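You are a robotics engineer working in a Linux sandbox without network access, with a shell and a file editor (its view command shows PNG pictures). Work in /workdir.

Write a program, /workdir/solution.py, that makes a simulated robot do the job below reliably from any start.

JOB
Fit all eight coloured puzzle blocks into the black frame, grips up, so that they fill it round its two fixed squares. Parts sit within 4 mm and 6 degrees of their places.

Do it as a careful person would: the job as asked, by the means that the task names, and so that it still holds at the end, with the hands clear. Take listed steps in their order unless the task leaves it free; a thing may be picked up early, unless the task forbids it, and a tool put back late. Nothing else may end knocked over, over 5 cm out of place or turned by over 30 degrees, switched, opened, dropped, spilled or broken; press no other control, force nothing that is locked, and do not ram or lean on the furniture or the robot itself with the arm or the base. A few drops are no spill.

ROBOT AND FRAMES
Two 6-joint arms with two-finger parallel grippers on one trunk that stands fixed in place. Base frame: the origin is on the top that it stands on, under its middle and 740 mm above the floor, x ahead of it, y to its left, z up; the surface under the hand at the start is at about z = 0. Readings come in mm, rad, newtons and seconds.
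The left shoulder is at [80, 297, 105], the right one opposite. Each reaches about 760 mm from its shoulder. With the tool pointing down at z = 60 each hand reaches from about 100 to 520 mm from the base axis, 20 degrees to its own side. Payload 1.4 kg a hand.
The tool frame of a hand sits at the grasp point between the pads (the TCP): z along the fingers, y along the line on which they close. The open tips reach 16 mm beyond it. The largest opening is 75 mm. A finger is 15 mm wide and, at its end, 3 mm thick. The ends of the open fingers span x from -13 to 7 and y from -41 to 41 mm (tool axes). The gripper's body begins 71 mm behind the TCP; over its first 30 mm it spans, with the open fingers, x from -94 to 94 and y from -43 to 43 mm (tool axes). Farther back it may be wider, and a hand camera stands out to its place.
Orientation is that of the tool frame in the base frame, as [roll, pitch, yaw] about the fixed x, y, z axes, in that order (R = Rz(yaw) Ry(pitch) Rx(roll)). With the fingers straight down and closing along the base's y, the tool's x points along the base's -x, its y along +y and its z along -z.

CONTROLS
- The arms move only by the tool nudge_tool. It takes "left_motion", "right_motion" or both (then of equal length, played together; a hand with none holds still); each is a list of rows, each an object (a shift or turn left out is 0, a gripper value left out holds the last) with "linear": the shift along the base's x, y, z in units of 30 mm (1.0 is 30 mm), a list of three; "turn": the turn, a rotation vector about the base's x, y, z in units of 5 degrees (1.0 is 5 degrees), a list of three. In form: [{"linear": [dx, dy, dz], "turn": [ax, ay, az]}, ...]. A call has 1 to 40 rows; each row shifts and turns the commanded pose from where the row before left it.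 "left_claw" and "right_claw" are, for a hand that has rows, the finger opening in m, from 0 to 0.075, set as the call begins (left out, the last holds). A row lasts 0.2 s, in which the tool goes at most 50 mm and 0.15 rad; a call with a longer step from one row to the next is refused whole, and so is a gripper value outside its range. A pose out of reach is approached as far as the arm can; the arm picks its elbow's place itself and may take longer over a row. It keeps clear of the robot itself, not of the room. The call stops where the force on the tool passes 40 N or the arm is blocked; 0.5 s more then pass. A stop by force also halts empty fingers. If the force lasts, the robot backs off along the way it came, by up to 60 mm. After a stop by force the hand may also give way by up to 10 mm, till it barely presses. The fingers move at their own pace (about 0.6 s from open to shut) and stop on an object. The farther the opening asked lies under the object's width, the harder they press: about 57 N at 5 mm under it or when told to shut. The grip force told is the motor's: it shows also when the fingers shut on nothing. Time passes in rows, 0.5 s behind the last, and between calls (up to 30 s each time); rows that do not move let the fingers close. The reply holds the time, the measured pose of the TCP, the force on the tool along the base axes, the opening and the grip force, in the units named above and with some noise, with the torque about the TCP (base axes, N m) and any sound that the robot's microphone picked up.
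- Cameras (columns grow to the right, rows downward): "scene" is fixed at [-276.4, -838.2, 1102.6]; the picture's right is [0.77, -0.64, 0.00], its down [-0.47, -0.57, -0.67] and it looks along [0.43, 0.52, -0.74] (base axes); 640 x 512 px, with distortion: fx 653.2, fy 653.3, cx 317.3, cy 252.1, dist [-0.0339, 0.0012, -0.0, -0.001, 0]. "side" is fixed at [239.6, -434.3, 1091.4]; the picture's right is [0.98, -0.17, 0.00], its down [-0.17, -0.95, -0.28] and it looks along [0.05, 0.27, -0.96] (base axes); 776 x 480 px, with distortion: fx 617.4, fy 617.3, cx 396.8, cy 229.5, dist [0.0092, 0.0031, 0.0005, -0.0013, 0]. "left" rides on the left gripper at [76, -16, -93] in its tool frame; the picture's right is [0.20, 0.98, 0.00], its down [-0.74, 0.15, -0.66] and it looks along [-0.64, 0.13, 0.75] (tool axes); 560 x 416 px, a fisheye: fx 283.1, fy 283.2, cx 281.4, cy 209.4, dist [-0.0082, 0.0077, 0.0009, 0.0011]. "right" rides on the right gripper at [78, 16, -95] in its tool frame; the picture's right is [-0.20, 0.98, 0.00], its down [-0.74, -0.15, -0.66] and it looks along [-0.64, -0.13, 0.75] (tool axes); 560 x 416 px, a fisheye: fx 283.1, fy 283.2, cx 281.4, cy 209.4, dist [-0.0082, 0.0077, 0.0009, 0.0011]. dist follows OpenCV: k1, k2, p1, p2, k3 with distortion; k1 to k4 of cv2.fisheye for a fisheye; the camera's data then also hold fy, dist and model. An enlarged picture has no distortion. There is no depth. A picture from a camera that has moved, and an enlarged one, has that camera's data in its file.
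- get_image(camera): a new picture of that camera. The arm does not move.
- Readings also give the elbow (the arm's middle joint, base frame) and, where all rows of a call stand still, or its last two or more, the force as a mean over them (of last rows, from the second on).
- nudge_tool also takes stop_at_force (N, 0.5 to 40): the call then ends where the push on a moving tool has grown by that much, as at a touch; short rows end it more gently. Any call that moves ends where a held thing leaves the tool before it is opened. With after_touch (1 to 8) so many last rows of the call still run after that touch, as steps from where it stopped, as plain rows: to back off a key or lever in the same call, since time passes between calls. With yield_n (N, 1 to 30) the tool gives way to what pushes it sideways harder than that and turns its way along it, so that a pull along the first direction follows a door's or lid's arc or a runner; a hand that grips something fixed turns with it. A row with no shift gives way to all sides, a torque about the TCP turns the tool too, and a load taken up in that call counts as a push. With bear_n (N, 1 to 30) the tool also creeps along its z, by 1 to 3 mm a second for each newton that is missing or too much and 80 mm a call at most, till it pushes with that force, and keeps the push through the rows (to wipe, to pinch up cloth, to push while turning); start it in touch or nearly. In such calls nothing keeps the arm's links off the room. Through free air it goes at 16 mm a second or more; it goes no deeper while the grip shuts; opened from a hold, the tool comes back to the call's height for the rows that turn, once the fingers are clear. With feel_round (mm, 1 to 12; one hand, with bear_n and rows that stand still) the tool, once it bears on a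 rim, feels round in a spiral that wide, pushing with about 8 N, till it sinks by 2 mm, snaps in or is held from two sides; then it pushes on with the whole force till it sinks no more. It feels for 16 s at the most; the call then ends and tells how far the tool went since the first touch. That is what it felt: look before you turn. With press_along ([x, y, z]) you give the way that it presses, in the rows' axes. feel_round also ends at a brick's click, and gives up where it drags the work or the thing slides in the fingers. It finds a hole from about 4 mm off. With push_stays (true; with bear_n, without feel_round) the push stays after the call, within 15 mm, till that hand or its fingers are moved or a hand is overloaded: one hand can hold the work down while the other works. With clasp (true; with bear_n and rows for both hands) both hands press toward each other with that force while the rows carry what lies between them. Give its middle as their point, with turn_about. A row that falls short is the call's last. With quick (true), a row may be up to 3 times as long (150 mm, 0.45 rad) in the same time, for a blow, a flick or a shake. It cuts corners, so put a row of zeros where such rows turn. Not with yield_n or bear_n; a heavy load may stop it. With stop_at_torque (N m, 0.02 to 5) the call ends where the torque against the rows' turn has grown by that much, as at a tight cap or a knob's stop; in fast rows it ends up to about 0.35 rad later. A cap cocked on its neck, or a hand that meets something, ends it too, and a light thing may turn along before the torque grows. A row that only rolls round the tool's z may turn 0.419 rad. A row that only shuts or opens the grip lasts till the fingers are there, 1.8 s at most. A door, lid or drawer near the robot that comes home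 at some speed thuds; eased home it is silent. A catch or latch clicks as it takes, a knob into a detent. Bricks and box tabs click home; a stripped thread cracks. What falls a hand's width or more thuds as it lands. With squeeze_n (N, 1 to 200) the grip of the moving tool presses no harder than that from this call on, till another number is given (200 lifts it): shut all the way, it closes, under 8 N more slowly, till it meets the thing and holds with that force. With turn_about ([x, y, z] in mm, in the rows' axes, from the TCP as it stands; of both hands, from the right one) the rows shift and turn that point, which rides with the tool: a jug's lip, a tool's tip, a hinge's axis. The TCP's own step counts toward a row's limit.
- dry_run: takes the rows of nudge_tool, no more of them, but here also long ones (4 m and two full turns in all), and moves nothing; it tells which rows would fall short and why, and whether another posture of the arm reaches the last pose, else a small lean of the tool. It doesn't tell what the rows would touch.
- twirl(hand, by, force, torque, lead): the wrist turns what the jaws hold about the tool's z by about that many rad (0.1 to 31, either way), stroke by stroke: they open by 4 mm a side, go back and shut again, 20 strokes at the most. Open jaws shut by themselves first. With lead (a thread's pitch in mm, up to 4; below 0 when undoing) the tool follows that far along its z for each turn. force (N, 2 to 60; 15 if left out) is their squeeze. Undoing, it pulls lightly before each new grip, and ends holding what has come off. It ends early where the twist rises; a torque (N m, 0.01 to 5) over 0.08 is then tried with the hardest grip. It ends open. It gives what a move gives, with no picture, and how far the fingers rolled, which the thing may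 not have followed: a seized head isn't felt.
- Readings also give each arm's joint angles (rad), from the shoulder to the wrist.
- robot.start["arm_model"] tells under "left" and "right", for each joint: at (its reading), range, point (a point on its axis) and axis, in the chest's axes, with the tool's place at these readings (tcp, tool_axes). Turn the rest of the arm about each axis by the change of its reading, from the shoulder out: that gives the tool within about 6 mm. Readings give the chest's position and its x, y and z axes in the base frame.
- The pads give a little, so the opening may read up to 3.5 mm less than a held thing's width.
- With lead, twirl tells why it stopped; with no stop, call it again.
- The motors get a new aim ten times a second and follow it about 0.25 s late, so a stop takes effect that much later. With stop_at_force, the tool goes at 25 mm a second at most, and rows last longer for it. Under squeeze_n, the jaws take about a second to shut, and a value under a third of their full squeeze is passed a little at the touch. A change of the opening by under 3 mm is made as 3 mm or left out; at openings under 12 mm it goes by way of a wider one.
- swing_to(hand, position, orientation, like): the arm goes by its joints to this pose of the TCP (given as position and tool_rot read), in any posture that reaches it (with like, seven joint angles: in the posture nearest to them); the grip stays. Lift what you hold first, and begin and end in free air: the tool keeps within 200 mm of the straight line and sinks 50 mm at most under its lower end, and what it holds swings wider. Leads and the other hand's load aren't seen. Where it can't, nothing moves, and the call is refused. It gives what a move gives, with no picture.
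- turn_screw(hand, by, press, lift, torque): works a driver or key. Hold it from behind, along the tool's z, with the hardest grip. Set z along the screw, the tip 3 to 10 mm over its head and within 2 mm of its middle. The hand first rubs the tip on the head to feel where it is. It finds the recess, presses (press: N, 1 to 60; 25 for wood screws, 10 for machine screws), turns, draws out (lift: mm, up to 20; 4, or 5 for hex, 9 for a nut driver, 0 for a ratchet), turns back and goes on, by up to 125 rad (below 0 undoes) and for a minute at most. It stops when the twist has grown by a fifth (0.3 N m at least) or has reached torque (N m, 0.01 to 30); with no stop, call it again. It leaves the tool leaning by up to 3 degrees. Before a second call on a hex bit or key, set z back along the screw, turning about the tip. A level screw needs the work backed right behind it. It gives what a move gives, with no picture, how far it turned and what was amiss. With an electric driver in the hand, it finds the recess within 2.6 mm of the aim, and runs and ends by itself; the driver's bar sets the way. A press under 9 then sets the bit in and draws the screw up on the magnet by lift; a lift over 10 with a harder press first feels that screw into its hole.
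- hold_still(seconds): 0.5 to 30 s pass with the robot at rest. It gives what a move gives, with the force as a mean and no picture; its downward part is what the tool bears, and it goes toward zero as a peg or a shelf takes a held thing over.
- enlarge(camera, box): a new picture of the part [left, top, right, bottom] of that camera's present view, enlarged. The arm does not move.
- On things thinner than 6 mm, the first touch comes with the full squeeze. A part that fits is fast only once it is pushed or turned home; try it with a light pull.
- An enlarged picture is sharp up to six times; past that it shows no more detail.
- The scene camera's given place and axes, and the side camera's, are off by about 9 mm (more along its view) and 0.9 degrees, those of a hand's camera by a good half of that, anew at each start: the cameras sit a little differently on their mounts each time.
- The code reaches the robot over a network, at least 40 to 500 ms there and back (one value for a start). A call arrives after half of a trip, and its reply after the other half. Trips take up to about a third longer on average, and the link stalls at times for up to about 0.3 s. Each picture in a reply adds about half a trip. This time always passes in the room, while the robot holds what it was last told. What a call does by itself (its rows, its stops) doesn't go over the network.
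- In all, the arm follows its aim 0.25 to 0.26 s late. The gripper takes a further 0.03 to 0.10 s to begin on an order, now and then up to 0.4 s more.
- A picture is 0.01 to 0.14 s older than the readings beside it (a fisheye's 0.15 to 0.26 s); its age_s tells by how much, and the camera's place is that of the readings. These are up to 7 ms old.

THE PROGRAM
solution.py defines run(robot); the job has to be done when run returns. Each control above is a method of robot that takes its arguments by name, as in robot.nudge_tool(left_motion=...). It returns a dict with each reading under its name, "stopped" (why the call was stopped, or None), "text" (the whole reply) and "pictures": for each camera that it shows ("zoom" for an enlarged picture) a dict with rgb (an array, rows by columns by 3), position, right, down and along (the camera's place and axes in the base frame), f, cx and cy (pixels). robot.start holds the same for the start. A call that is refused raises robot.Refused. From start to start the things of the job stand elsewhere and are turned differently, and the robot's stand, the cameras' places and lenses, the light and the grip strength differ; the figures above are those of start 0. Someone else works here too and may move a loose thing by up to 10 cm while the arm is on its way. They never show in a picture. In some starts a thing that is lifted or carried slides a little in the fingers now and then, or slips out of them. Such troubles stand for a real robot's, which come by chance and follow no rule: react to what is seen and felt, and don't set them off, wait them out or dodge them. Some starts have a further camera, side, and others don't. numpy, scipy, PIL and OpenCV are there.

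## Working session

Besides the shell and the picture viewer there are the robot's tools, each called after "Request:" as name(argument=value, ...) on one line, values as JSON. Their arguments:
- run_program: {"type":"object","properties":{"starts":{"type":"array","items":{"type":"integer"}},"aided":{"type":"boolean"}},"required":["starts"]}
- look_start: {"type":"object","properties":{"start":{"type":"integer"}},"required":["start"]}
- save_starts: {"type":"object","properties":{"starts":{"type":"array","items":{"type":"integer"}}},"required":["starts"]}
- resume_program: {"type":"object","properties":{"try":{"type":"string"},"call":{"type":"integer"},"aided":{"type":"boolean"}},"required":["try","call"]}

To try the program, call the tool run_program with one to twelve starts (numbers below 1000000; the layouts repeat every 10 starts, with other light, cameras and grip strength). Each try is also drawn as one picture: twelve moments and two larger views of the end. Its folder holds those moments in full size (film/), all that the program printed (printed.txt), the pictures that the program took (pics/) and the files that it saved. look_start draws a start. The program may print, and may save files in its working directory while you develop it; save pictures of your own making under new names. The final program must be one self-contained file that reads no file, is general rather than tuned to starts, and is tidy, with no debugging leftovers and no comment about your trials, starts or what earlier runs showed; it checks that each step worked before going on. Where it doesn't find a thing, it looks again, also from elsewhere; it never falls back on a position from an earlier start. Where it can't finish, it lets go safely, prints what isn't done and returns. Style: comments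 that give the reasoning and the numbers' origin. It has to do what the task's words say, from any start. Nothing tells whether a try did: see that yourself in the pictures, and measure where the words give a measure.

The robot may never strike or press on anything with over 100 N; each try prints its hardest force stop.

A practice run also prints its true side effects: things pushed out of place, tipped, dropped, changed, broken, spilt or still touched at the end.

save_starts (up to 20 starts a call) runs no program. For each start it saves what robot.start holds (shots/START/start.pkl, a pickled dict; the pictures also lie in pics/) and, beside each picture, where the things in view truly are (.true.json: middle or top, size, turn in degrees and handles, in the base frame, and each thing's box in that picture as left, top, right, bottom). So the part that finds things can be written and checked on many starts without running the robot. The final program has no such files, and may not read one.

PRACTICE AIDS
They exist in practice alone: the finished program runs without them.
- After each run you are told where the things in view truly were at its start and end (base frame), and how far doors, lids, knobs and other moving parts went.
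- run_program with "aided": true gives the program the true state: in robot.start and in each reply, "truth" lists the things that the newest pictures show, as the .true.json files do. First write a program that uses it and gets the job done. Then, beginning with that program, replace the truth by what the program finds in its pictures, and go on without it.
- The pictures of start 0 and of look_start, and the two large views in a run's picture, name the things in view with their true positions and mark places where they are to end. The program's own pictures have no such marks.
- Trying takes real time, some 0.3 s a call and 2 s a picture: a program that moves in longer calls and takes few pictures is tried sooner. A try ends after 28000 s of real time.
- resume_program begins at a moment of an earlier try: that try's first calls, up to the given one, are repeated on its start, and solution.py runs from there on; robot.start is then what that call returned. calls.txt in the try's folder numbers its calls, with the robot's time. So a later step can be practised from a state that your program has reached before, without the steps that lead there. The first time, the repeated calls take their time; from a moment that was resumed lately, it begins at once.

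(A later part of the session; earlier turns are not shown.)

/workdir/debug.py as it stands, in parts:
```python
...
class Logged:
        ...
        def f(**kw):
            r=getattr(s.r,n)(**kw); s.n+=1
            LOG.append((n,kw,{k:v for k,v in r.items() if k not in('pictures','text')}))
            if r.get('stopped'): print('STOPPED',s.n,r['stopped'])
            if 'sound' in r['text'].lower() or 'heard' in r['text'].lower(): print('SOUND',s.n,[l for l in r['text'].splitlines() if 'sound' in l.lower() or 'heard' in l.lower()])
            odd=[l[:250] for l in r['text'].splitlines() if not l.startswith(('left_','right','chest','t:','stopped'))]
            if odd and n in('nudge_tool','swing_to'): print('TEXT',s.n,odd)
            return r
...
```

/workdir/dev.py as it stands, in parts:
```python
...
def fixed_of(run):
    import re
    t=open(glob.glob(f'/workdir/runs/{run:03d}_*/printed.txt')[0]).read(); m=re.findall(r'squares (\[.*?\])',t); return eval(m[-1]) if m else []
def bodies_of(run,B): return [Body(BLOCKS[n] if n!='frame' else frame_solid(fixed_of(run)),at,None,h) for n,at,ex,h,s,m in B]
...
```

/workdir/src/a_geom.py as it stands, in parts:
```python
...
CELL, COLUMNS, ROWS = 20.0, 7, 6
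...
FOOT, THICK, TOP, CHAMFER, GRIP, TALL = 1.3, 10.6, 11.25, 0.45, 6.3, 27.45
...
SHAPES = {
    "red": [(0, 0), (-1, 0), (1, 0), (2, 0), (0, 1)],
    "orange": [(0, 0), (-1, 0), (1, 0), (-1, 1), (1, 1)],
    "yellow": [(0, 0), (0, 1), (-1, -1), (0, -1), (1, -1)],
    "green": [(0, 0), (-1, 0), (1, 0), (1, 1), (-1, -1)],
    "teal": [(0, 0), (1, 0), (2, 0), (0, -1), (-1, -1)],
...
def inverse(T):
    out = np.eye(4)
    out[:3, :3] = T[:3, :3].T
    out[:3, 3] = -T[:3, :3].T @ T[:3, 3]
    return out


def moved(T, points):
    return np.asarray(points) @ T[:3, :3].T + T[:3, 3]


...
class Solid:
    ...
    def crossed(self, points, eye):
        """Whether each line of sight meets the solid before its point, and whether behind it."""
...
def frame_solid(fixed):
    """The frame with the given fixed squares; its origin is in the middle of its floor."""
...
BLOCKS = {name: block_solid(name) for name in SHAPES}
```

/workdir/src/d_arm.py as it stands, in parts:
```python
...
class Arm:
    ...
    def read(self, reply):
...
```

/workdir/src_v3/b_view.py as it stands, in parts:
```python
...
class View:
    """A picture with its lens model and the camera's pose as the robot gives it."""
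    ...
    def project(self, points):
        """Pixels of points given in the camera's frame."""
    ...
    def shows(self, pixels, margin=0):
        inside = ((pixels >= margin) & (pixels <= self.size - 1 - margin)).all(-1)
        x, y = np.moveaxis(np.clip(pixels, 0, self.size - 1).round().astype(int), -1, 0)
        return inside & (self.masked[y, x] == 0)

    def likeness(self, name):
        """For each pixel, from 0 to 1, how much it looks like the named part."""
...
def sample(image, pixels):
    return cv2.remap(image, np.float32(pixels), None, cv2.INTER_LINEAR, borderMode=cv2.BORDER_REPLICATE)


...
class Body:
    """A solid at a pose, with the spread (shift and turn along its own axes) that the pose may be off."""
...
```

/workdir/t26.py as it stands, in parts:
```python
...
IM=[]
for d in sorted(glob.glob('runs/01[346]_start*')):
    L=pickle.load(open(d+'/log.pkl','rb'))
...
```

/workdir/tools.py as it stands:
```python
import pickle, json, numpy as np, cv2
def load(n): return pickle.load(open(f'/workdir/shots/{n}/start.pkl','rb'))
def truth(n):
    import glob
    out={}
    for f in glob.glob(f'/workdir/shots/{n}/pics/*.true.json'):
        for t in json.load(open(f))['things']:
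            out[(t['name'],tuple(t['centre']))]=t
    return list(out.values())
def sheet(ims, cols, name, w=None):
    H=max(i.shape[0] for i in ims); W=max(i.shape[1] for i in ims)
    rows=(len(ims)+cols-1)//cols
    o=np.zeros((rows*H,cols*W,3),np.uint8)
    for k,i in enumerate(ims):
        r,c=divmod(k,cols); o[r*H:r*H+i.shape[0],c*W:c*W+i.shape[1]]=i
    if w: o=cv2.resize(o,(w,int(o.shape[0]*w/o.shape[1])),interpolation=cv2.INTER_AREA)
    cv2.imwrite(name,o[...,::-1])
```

```bash
cd /workdir && grep -n "pur\b.*floor\|floor purple\|seat purple\|entered purple\|BLOCK purple\|sight" runs/016_start9/printed.txt | cut -c1-170 | sed -n '8,32p'; python - <<'EOF'
from tools import *
ims=[cv2.imread(f'runs/016_start9/ov/{n:03d}.jpg')[...,::-1] for n in (71,72,77,81,134,140)]
sheet(ims,3,'view/s.png')
EOF
```

```text
85:   [20] sight fra 0.95/369 tea 0.96/122 ora 0.91/135
87:   [21] sight fra 0.95/321 tea 0.99/72 ora 0.93/143
89:   [22] sight fra 0.88/250 tea 1.00/55 ora 0.88/161
97:   [23] sight fra 0.87/247 tea 1.00/54 ora 0.89/158
105:   [24] sight fra 0.88/247 tea 0.98/55 ora 0.90/156
130:   [25] sight fra 0.89/285 tea 1.00/55 ora 0.88/143
133:   [26] sight fra 0.94/432 tea 0.94/132 ora 0.99/147
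163:   [32] sight fra 0.89/360 tea 0.93/114 ora 0.91/165 red 0.94/125
165:   [33] sight fra 0.88/301 tea 0.78/63 ora 0.93/91 red 0.93/100
167:   [34] sight fra 0.92/354 tea 0.91/68 ora 0.96/67 red 0.93/91
174:   [35] sight fra 0.90/280 tea 0.89/66 ora 0.98/65 red 0.93/92
181:   [36] sight fra 0.92/335 tea 0.91/65 ora 0.97/67 red 0.93/88
194:   [37] sight fra 0.85/320 tea 0.88/72 ora 0.97/71 red 0.92/87
197:   [38] sight fra 0.92/389 tea 0.95/147 ora 0.94/177 red 0.99/110
202:BLOCK purple [289.15  48.18   9.5    0.01  -0.01  -0.96] True 0.00 [0.96 0.76 1.11 1.26 1.58 0.35] #172
224:   [44] sight fra 0.98/370 tea 0.87/137 ora 1.00/41 red 0.93/179 pur 0.98/113
226:   [45] sight fra 0.99/358 tea 0.84/102 ora 1.00/47 red 0.88/92 pur 0.92/116
228:   [46] sight fra 0.95/306 tea 0.88/119 ora 1.00/29 red 1.00/29 pur 0.92/136
236:   [47] sight fra 0.97/295 tea 0.84/121 ora 0.96/28 red 0.97/30 pur 0.93/136
241:   [48] sight fra 0.97/299 tea 0.86/121 ora 0.96/27 red 0.97/30 pur 0.91/136
246:   [49] sight fra 0.96/309 tea 0.85/120 ora 1.00/26 red 0.97/30 pur 0.93/136
251:entered purple [ 0.4   0.04 -0.12] z 7.85 tilt 0.50 target [-0.27 -0.15  0.03] 0.54 #209
260:   [50] sight fra 0.99/307 tea 0.85/136 ora 1.00/29 red 1.00/31 pur 0.89/88
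261:floor purple [-0.29 -0.43 -0.11] z 0.04 tilt 0.21 target [-0.26 -0.14  0.02] 0.55 #217
263:   [51] sight fra 0.97/418 tea 0.90/124 ora 0.82/45 red 0.96/181 pur 1.00/62
```

View /workdir/view/s.png

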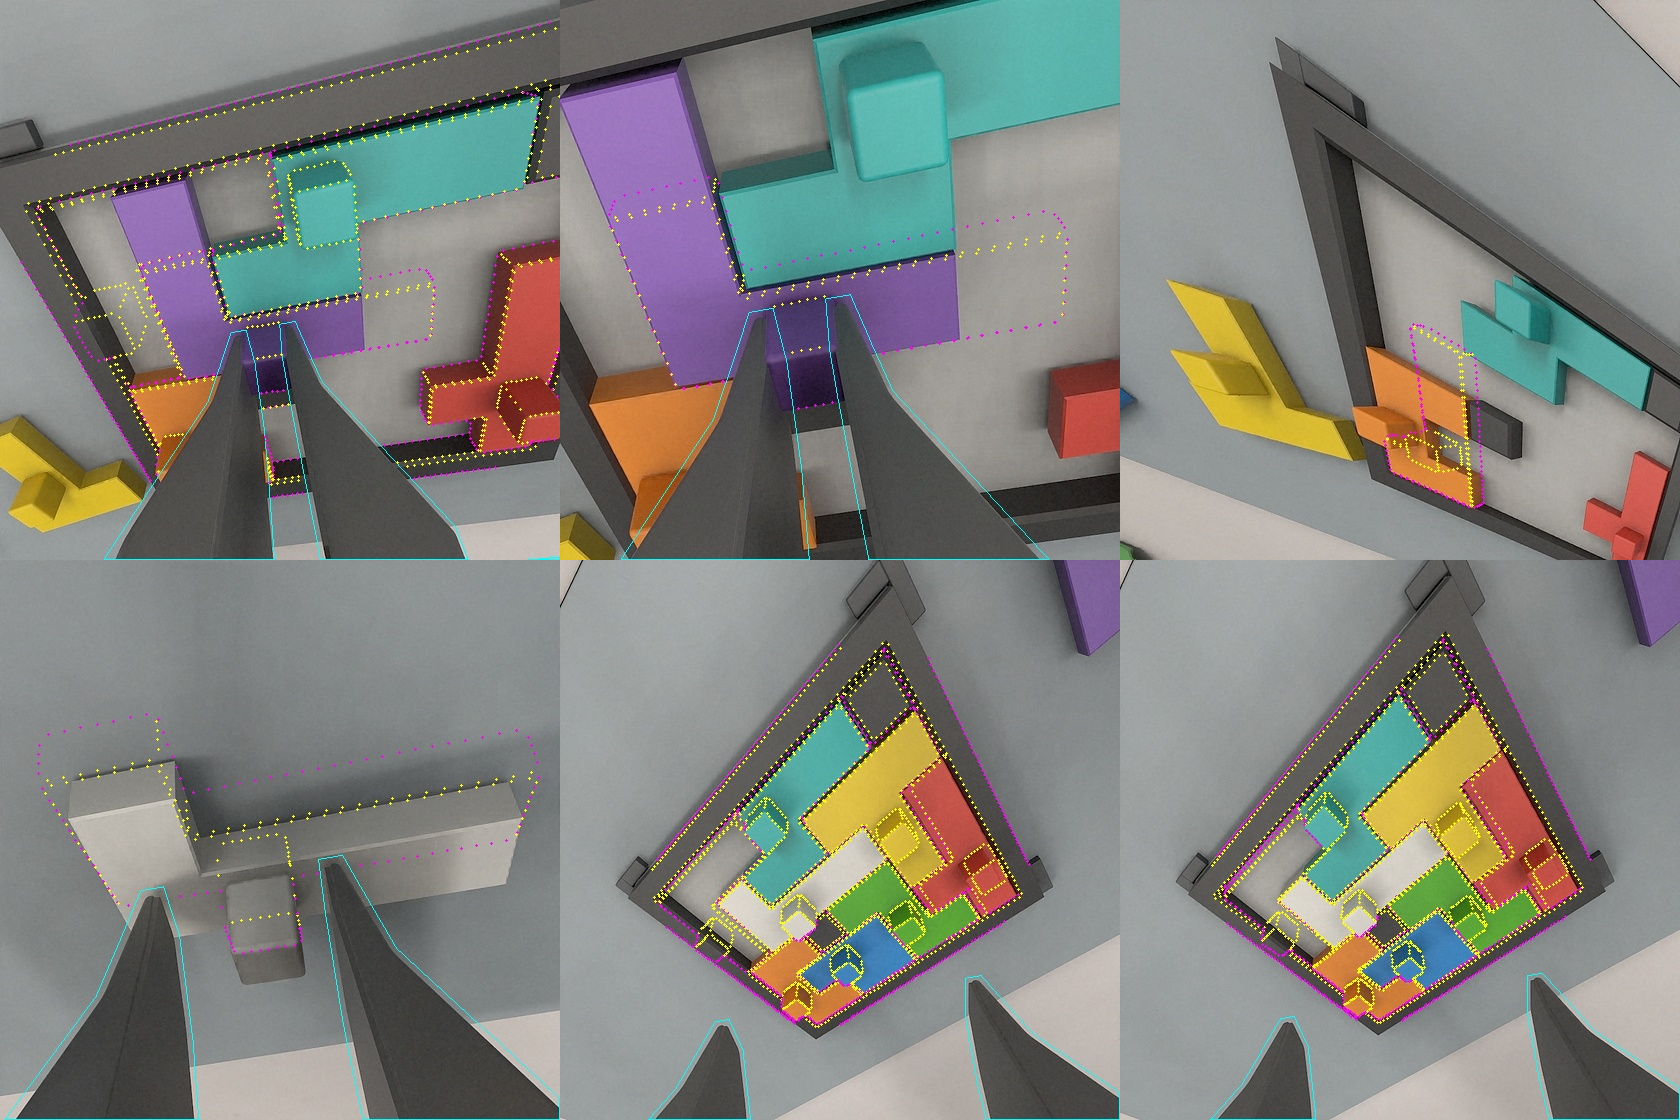

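```bash
cd /workdir && cat > ds.py <<'EOF'
from dev import *
import re
def ovf(f):
    tag,d,B,cam=pickle.load(open(f,'rb'))
    v=View.__new__(View); v.__dict__.update(d); v.maps={}; v.rgb=cv2.imdecode(d['rgb'],-1).astype(np.float32); v.masked=cv2.imdecode(d['masked'],-1)
    return tag,v,B,cam
_fx={}
def solid_of(f,n):
    if n!='frame': return BLOCKS[n]
    d=f.split('/ov/')[0]
    if d not in _fx:
        m=re.findall(r'squares (\[.*?\])',open(d+'/printed.txt').read()); _fx[d]=frame_solid(eval(m[-1]) if m else [])
    return _fx[d]
def files(pat='runs/01[346]_start*'): return sorted(glob.glob(pat+'/ov/*.pkl'))
def short(f): return f[5:].replace('_start','/').replace('/ov/',':')[:-4]
EOF
cat > t27.py <<'EOF'
from ds import *
from multiprocessing import Pool
def one(f):
    tag,v,B,cam=ovf(f); cam=v.pose if cam is None else cam
    bodies=[Body(solid_of(f,n),at) for n,at,*_ in B]; out=[]
    for b,(n,at,ex,h,s,m) in zip(bodies,B):
        if n=='frame': continue
        pts=np.array([[CELL*x+dx,CELL*y+dy,TOP+.05] for x,y in SHAPES[n] if (x,y)!=(0,0) for dx in(-5,0,5) for dy in(-5,0,5)])
        W=moved(at,pts); px=v.project(moved(inverse(cam),W)); ok=v.shows(px)
        for o in bodies:
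            back=inverse(o.at); ok&=~o.solid.crossed(moved(back,W),moved(back,cam[:3,3]))[0]
        if ok.sum()<1: out.append((short(f),tag.split()[0],n,m/max(s,1),s,0,np.nan,np.nan,np.nan)); continue
        L=v.likeness(n); g=lambda im:sample(im,px[ok][None])[0]
        out.append((short(f),tag.split()[0],n,m/max(s,1),s,ok.sum(),g(L).mean(),np.median(g(v.maps['saturation'])),np.median(g(v.maps['value']))))
    return out
with Pool(2) as p: R=sum(p.map(one,files()),[])
pickle.dump(R,open('t27.pkl','wb'))
for n in SHAPES:
    A=np.array([r[3:] for r in R if r[2]==n and r[3]>.7 and r[5]>3]); P=lambda k:np.percentile(A[:,k],[0,1,5,50,95,99,100])
    print(n,len(A),'like',P(3),'sat',P(4),'val',P(5))
print([(r[0],r[1],round(r[3],2),round(float(r[7]),2),round(float(r[8]),2)) for r in R if r[2]=='white' and r[3]>.5 and (r[7]>.2 or r[8]<.9)])
print([(r[0],r[1],r[2],round(r[3],2),int(r[5]),round(float(r[6]),2)) for r in R if r[2]!='white' and r[3]>.5 and r[6]<.8 and r[5]>3 and not r[0].startswith('016/9')])
EOF
python t27.py
```

```text
red 476 like [0.836 0.926 1.    1.    1.    1.    1.   ] sat [0.646 0.654 0.689 0.754 0.805 0.824 0.841] val [0.89  1.056 1.126 1.433 1.684 1.777 1.888]
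orange 666 like [0.502 0.904 0.981 1.    1.    1.    1.   ] sat [0.584 0.74  0.762 0.824 0.863 0.876 0.9  ] val [0.506 0.821 1.156 1.557 1.892 2.07  2.131]
yellow 304 like [0.951 1.    1.    1.    1.    1.    1.   ] sat [0.718 0.722 0.746 0.809 0.897 0.927 0.932] val [0.872 1.084 1.229 1.554 2.015 2.098 2.158]
green 390 like [0.694 0.884 1.    1.    1.    1.    1.   ] sat [0.628 0.638 0.666 0.734 0.81  0.857 0.877] val [0.623 0.746 0.818 1.008 1.212 1.258 1.297]
teal 391 like [0.316 0.92  0.952 1.    1.    1.    1.   ] sat [0.3   0.568 0.582 0.673 0.803 0.831 0.85 ] val [0.492 0.645 0.701 1.006 1.363 1.451 1.516]
blue 457 like [0.819 0.902 0.985 1.    1.    1.    1.   ] sat [0.663 0.679 0.705 0.771 0.829 0.842 0.864] val [0.485 0.705 0.936 1.168 1.403 1.467 1.514]
purple 501 like [0.    0.595 0.7   0.912 1.    1.    1.   ] sat [0.065 0.454 0.473 0.529 0.58  0.593 0.6  ] val [0.769 0.789 0.853 1.104 1.459 1.582 1.663]
white 421 like [-0.368  0.199  0.262  0.425  0.606  0.633  0.657] sat [0.018 0.019 0.037 0.076 0.143 0.159 0.526] val [1.085 1.166 1.236 1.469 1.773 1.881 1.932]
[('016/9:052', 'inspect', 0.74, 0.53, 1.22), ('016/9:053', 'close', 0.66, 0.53, 1.16), ('016/9:054', 'close', 0.62, 0.56, 1.06), ('016/9:055', 'close', 0.61, 0.56, 1.17), ('016/9:056', 'close', 0.56, 0.52, 0.93), ('016/9:057', 'sight', 0.63, 0.51, 0.97), ('016/9:058', 'close', 0.53, 0.52, 1.03), ('016/9:059', 'sight', 0.51, 0.53, 1.03), ('016/9:060', 'close', 0.56, 0.52, 1.07), ('016/9:061', 'sight', 0.61, 0.52, 1.09), ('016/9:062', 'close', 0.55, 0.53, 1.12), ('016/9:063', 'sight', 0.62, 0.53, 1.08), ('016/9:064', 'close', 0.57, 0.53, 1.09), ('016/9:065', 'sight', 0.59, 0.53, 1.09), ('016/9:066', 'close', 0.56, 0.53, 1.12), ('016/9:067', 'sight', 0.6, 0.53, 1.08), ('016/9:068', 'close', 0.58, 0.53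, 1.11), ('016/9:069', 'sight', 0.59, 0.53, 1.07), ('016/9:070', 'close', 0.58, 0.53, 1.11), ('016/9:076', 'inspect', 0.62, 0.83, 1.73)]
[('013/1:016', 'inspect', 'purple', 0.88, 36, 0.8), ('013/1:018', 'close', 'purple', 0.92, 36, 0.79), ('013/1:019', 'close', 'purple', 0.9, 29, 0.74), ('013/1:020', 'close', 'purple', 0.91, 35, 0.73), ('013/1:032', 'sight', 'purple', 0.86, 36, 0.72), ('013/1:033', 'sight', 'purple', 0.84, 12, 0.73), ('013/1:034', 'sight', 'purple', 0.8, 9, 0.74), ('013/1:035', 'sight', 'purple', 0.8, 9, 0.73), ('013/1:036', 'sight', 'purple', 0.75, 9, 0.77), ('013/1:037', 'sight', 'purple', 0.8, 36, 0.7), ('013/1:055', 'sight', 'purple', 0.86, 30, 0.7), ('013/1:056', 'sight', 'purple', 0.84, 27, 0.68), ('013/1:057', 'sight', 'purple', 0.91, 32, 0.7), ('013/1:058', 'sight', 'purple', 0.85, 32, 0.71), ('013/1:059', 'sight', 'purple', 0.81, 35, 0.75), ('013/1:060', 'sight', 'purple', 0.88, 36, 0.76), ('013/1:066', 'sight', 'purple', 0.85, 30, 0.79), ('013/1:068', 'sight', 'purple', 0.85, 4, 0.8), ('013/1:069', 'sight', 'purple', 0.58, 6, 0.75), ('013/1:070', 'sight', 'purple', 0.88, 4, 0.78), ('013/1:106', 'sight', 'purple', 0.85, 36, 0.75), ('013/4:005', 'close', 'purple', 0.88, 36, 0.79), ('013/4:018', 'sight', 'purple', 0.67, 26, 0.66), ('013/4:019', 'sight', 'purple', 0.7, 12, 0.66), ('013/4:020', 'sight', 'purple', 0.73, 9, 0.61), ('013/4:021', 'sight', 'purple', 0.69, 9, 0.6), ('013/4:022', 'sight', 'purple', 0.72, 9, 0.6), ('013/4:023', 'sight', 'purple', 0.67, 9, 0.59), ('013/4:024', 'sight', 'purple', 0.75, 9, 0.6), ('013/4:025', 'sight', 'purple', 0.74, 9, 0.59), ('013/4:026', 'sight', 'purple', 0.66, 9, 0.7), ('013/4:027', 'sight', 'purple', 0.67, 34, 0.67), ('013/4:086', 'sight', 'purple', 0.83, 36, 0.79), ('013/4:088', 'sight', 'purple', 0.93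, 8, 0.79), ('013/4:089', 'sight', 'purple', 0.93, 8, 0.79), ('013/4:090', 'sight', 'purple', 0.9, 8, 0.79), ('013/4:091', 'sight', 'purple', 0.81, 36, 0.78), ('013/4:102', 'sight', 'purple', 0.74, 36, 0.69), ('013/4:103', 'sight', 'purple', 0.71, 12, 0.72), ('013/4:107', 'sight', 'purple', 0.7, 36, 0.7), ('013/4:143', 'sight', 'purple', 0.81, 36, 0.77), ('014/0:083', 'sight', 'purple', 0.8, 33, 0.79), ('014/0:085', 'sight', 'purple', 0.79, 4, 0.75), ('014/0:181', 'sight', 'purple', 0.93, 36, 0.79), ('014/7:063', 'sight', 'orange', 1.0, 9, 0.78), ('014/8:020', 'inspect', 'purple', 0.88, 36, 0.78), ('014/8:021', 'close', 'purple', 0.81, 36, 0.77), ('014/8:040', 'sight', 'purple', 0.81, 33, 0.71), ('014/8:041', 'sight', 'purple', 0.78, 12, 0.69), ('014/8:042', 'sight', 'purple', 0.88, 9, 0.65), ('014/8:043', 'sight', 'purple', 0.92, 9, 0.66), ('014/8:044', 'sight', 'purple', 0.67, 9, 0.76), ('014/8:045', 'sight', 'purple', 0.88, 36, 0.7), ('014/8:066', 'sight', 'orange', 1.0, 6, 0.5), ('014/8:085', 'sight', 'purple', 0.86, 35, 0.77), ('014/8:086', 'sight', 'purple', 0.98, 18, 0.77), ('014/8:088', 'sight', 'purple', 1.0, 4, 0.67), ('014/8:089', 'sight', 'purple', 0.8, 4, 0.7), ('014/8:090', 'sight', 'purple', 0.88, 36, 0.78), ('014/8:096', 'sight', 'purple', 0.98, 36, 0.79), ('014/8:097', 'sight', 'green', 0.96, 17, 0.8), ('014/8:098', 'sight', 'purple', 0.96, 5, 0.77), ('014/8:099', 'sight', 'purple', 0.97, 8, 0.67), ('014/8:100', 'sight', 'purple', 0.93, 7, 0.78), ('014/8:101', 'sight', 'purple', 0.89, 6, 0.76), ('014/8:102', 'sight', 'purple', 0.97, 7, 0.76), ('014/8:103', 'sight', 'purple', 0.96, 7, 0.76), ('014/8:118', 'sight', 'purple', 0.87, 36, 0.77), ('016/10:074', 'sight', 'purple', 0.87, 33, 0.78), ('016/10:075', 'sight', 'purple', 0.94, 18, 0.78), ('016/10:076',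 'sight', 'purple', 0.87, 4, 0.75), ('016/10:077', 'sight', 'purple', 0.88, 4, 0.76), ('016/10:079', 'sight', 'purple', 0.85, 36, 0.79), ('016/10:095', 'close', 'teal', 0.79, 36, 0.37), ('016/10:096', 'close', 'teal', 0.81, 12, 0.32), ('016/18:003', 'inspect', 'purple', 0.91, 36, 0.75), ('016/18:004', 'close', 'purple', 0.86, 36, 0.8), ('016/18:038', 'sight', 'purple', 0.73, 25, 0.66), ('016/18:039', 'sight', 'purple', 0.67, 11, 0.68), ('016/18:040', 'sight', 'purple', 0.87, 9, 0.64), ('016/18:041', 'sight', 'purple', 0.77, 9, 0.64), ('016/18:042', 'sight', 'purple', 0.82, 9, 0.72), ('016/18:043', 'sight', 'purple', 0.71, 36, 0.67), ('016/18:065', 'sight', 'purple', 0.94, 8, 0.5), ('016/18:077', 'sight', 'purple', 0.88, 30, 0.77), ('016/18:078', 'sight', 'purple', 1.0, 19, 0.79), ('016/18:080', 'sight', 'purple', 0.95, 4, 0.68), ('016/18:081', 'sight', 'purple', 1.0, 4, 0.66), ('016/18:084', 'sight', 'purple', 0.9, 36, 0.77), ('016/18:090', 'sight', 'purple', 0.95, 36, 0.79), ('016/18:091', 'sight', 'purple', 0.97, 24, 0.8), ('016/18:093', 'sight', 'purple', 0.91, 8, 0.79), ('016/18:094', 'sight', 'purple', 0.97, 6, 0.78), ('016/18:096', 'sight', 'purple', 0.94, 36, 0.8), ('016/18:109', 'sight', 'purple', 0.86, 36, 0.75), ('016/2:105', 'sight', 'purple', 0.85, 36, 0.79), ('016/3:043', 'sight', 'purple', 0.75, 31, 0.75), ('016/3:048', 'sight', 'purple', 0.92, 33, 0.74), ('016/3:098', 'sight', 'purple', 0.82, 11, 0.73), ('016/3:105', 'sight', 'purple', 1.0, 15, 0.75), ('016/3:106', 'sight', 'purple', 0.73, 36, 0.76), ('016/5:023', 'sight', 'purple', 0.71, 9, 0.79), ('016/5:075', 'sight', 'green', 1.0, 11, 0.69), ('016/6:043', 'sight', 'purple', 0.92, 15, 0.71), ('016/6:049', 'sight', 'purple', 0.93, 35, 0.74)]
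```

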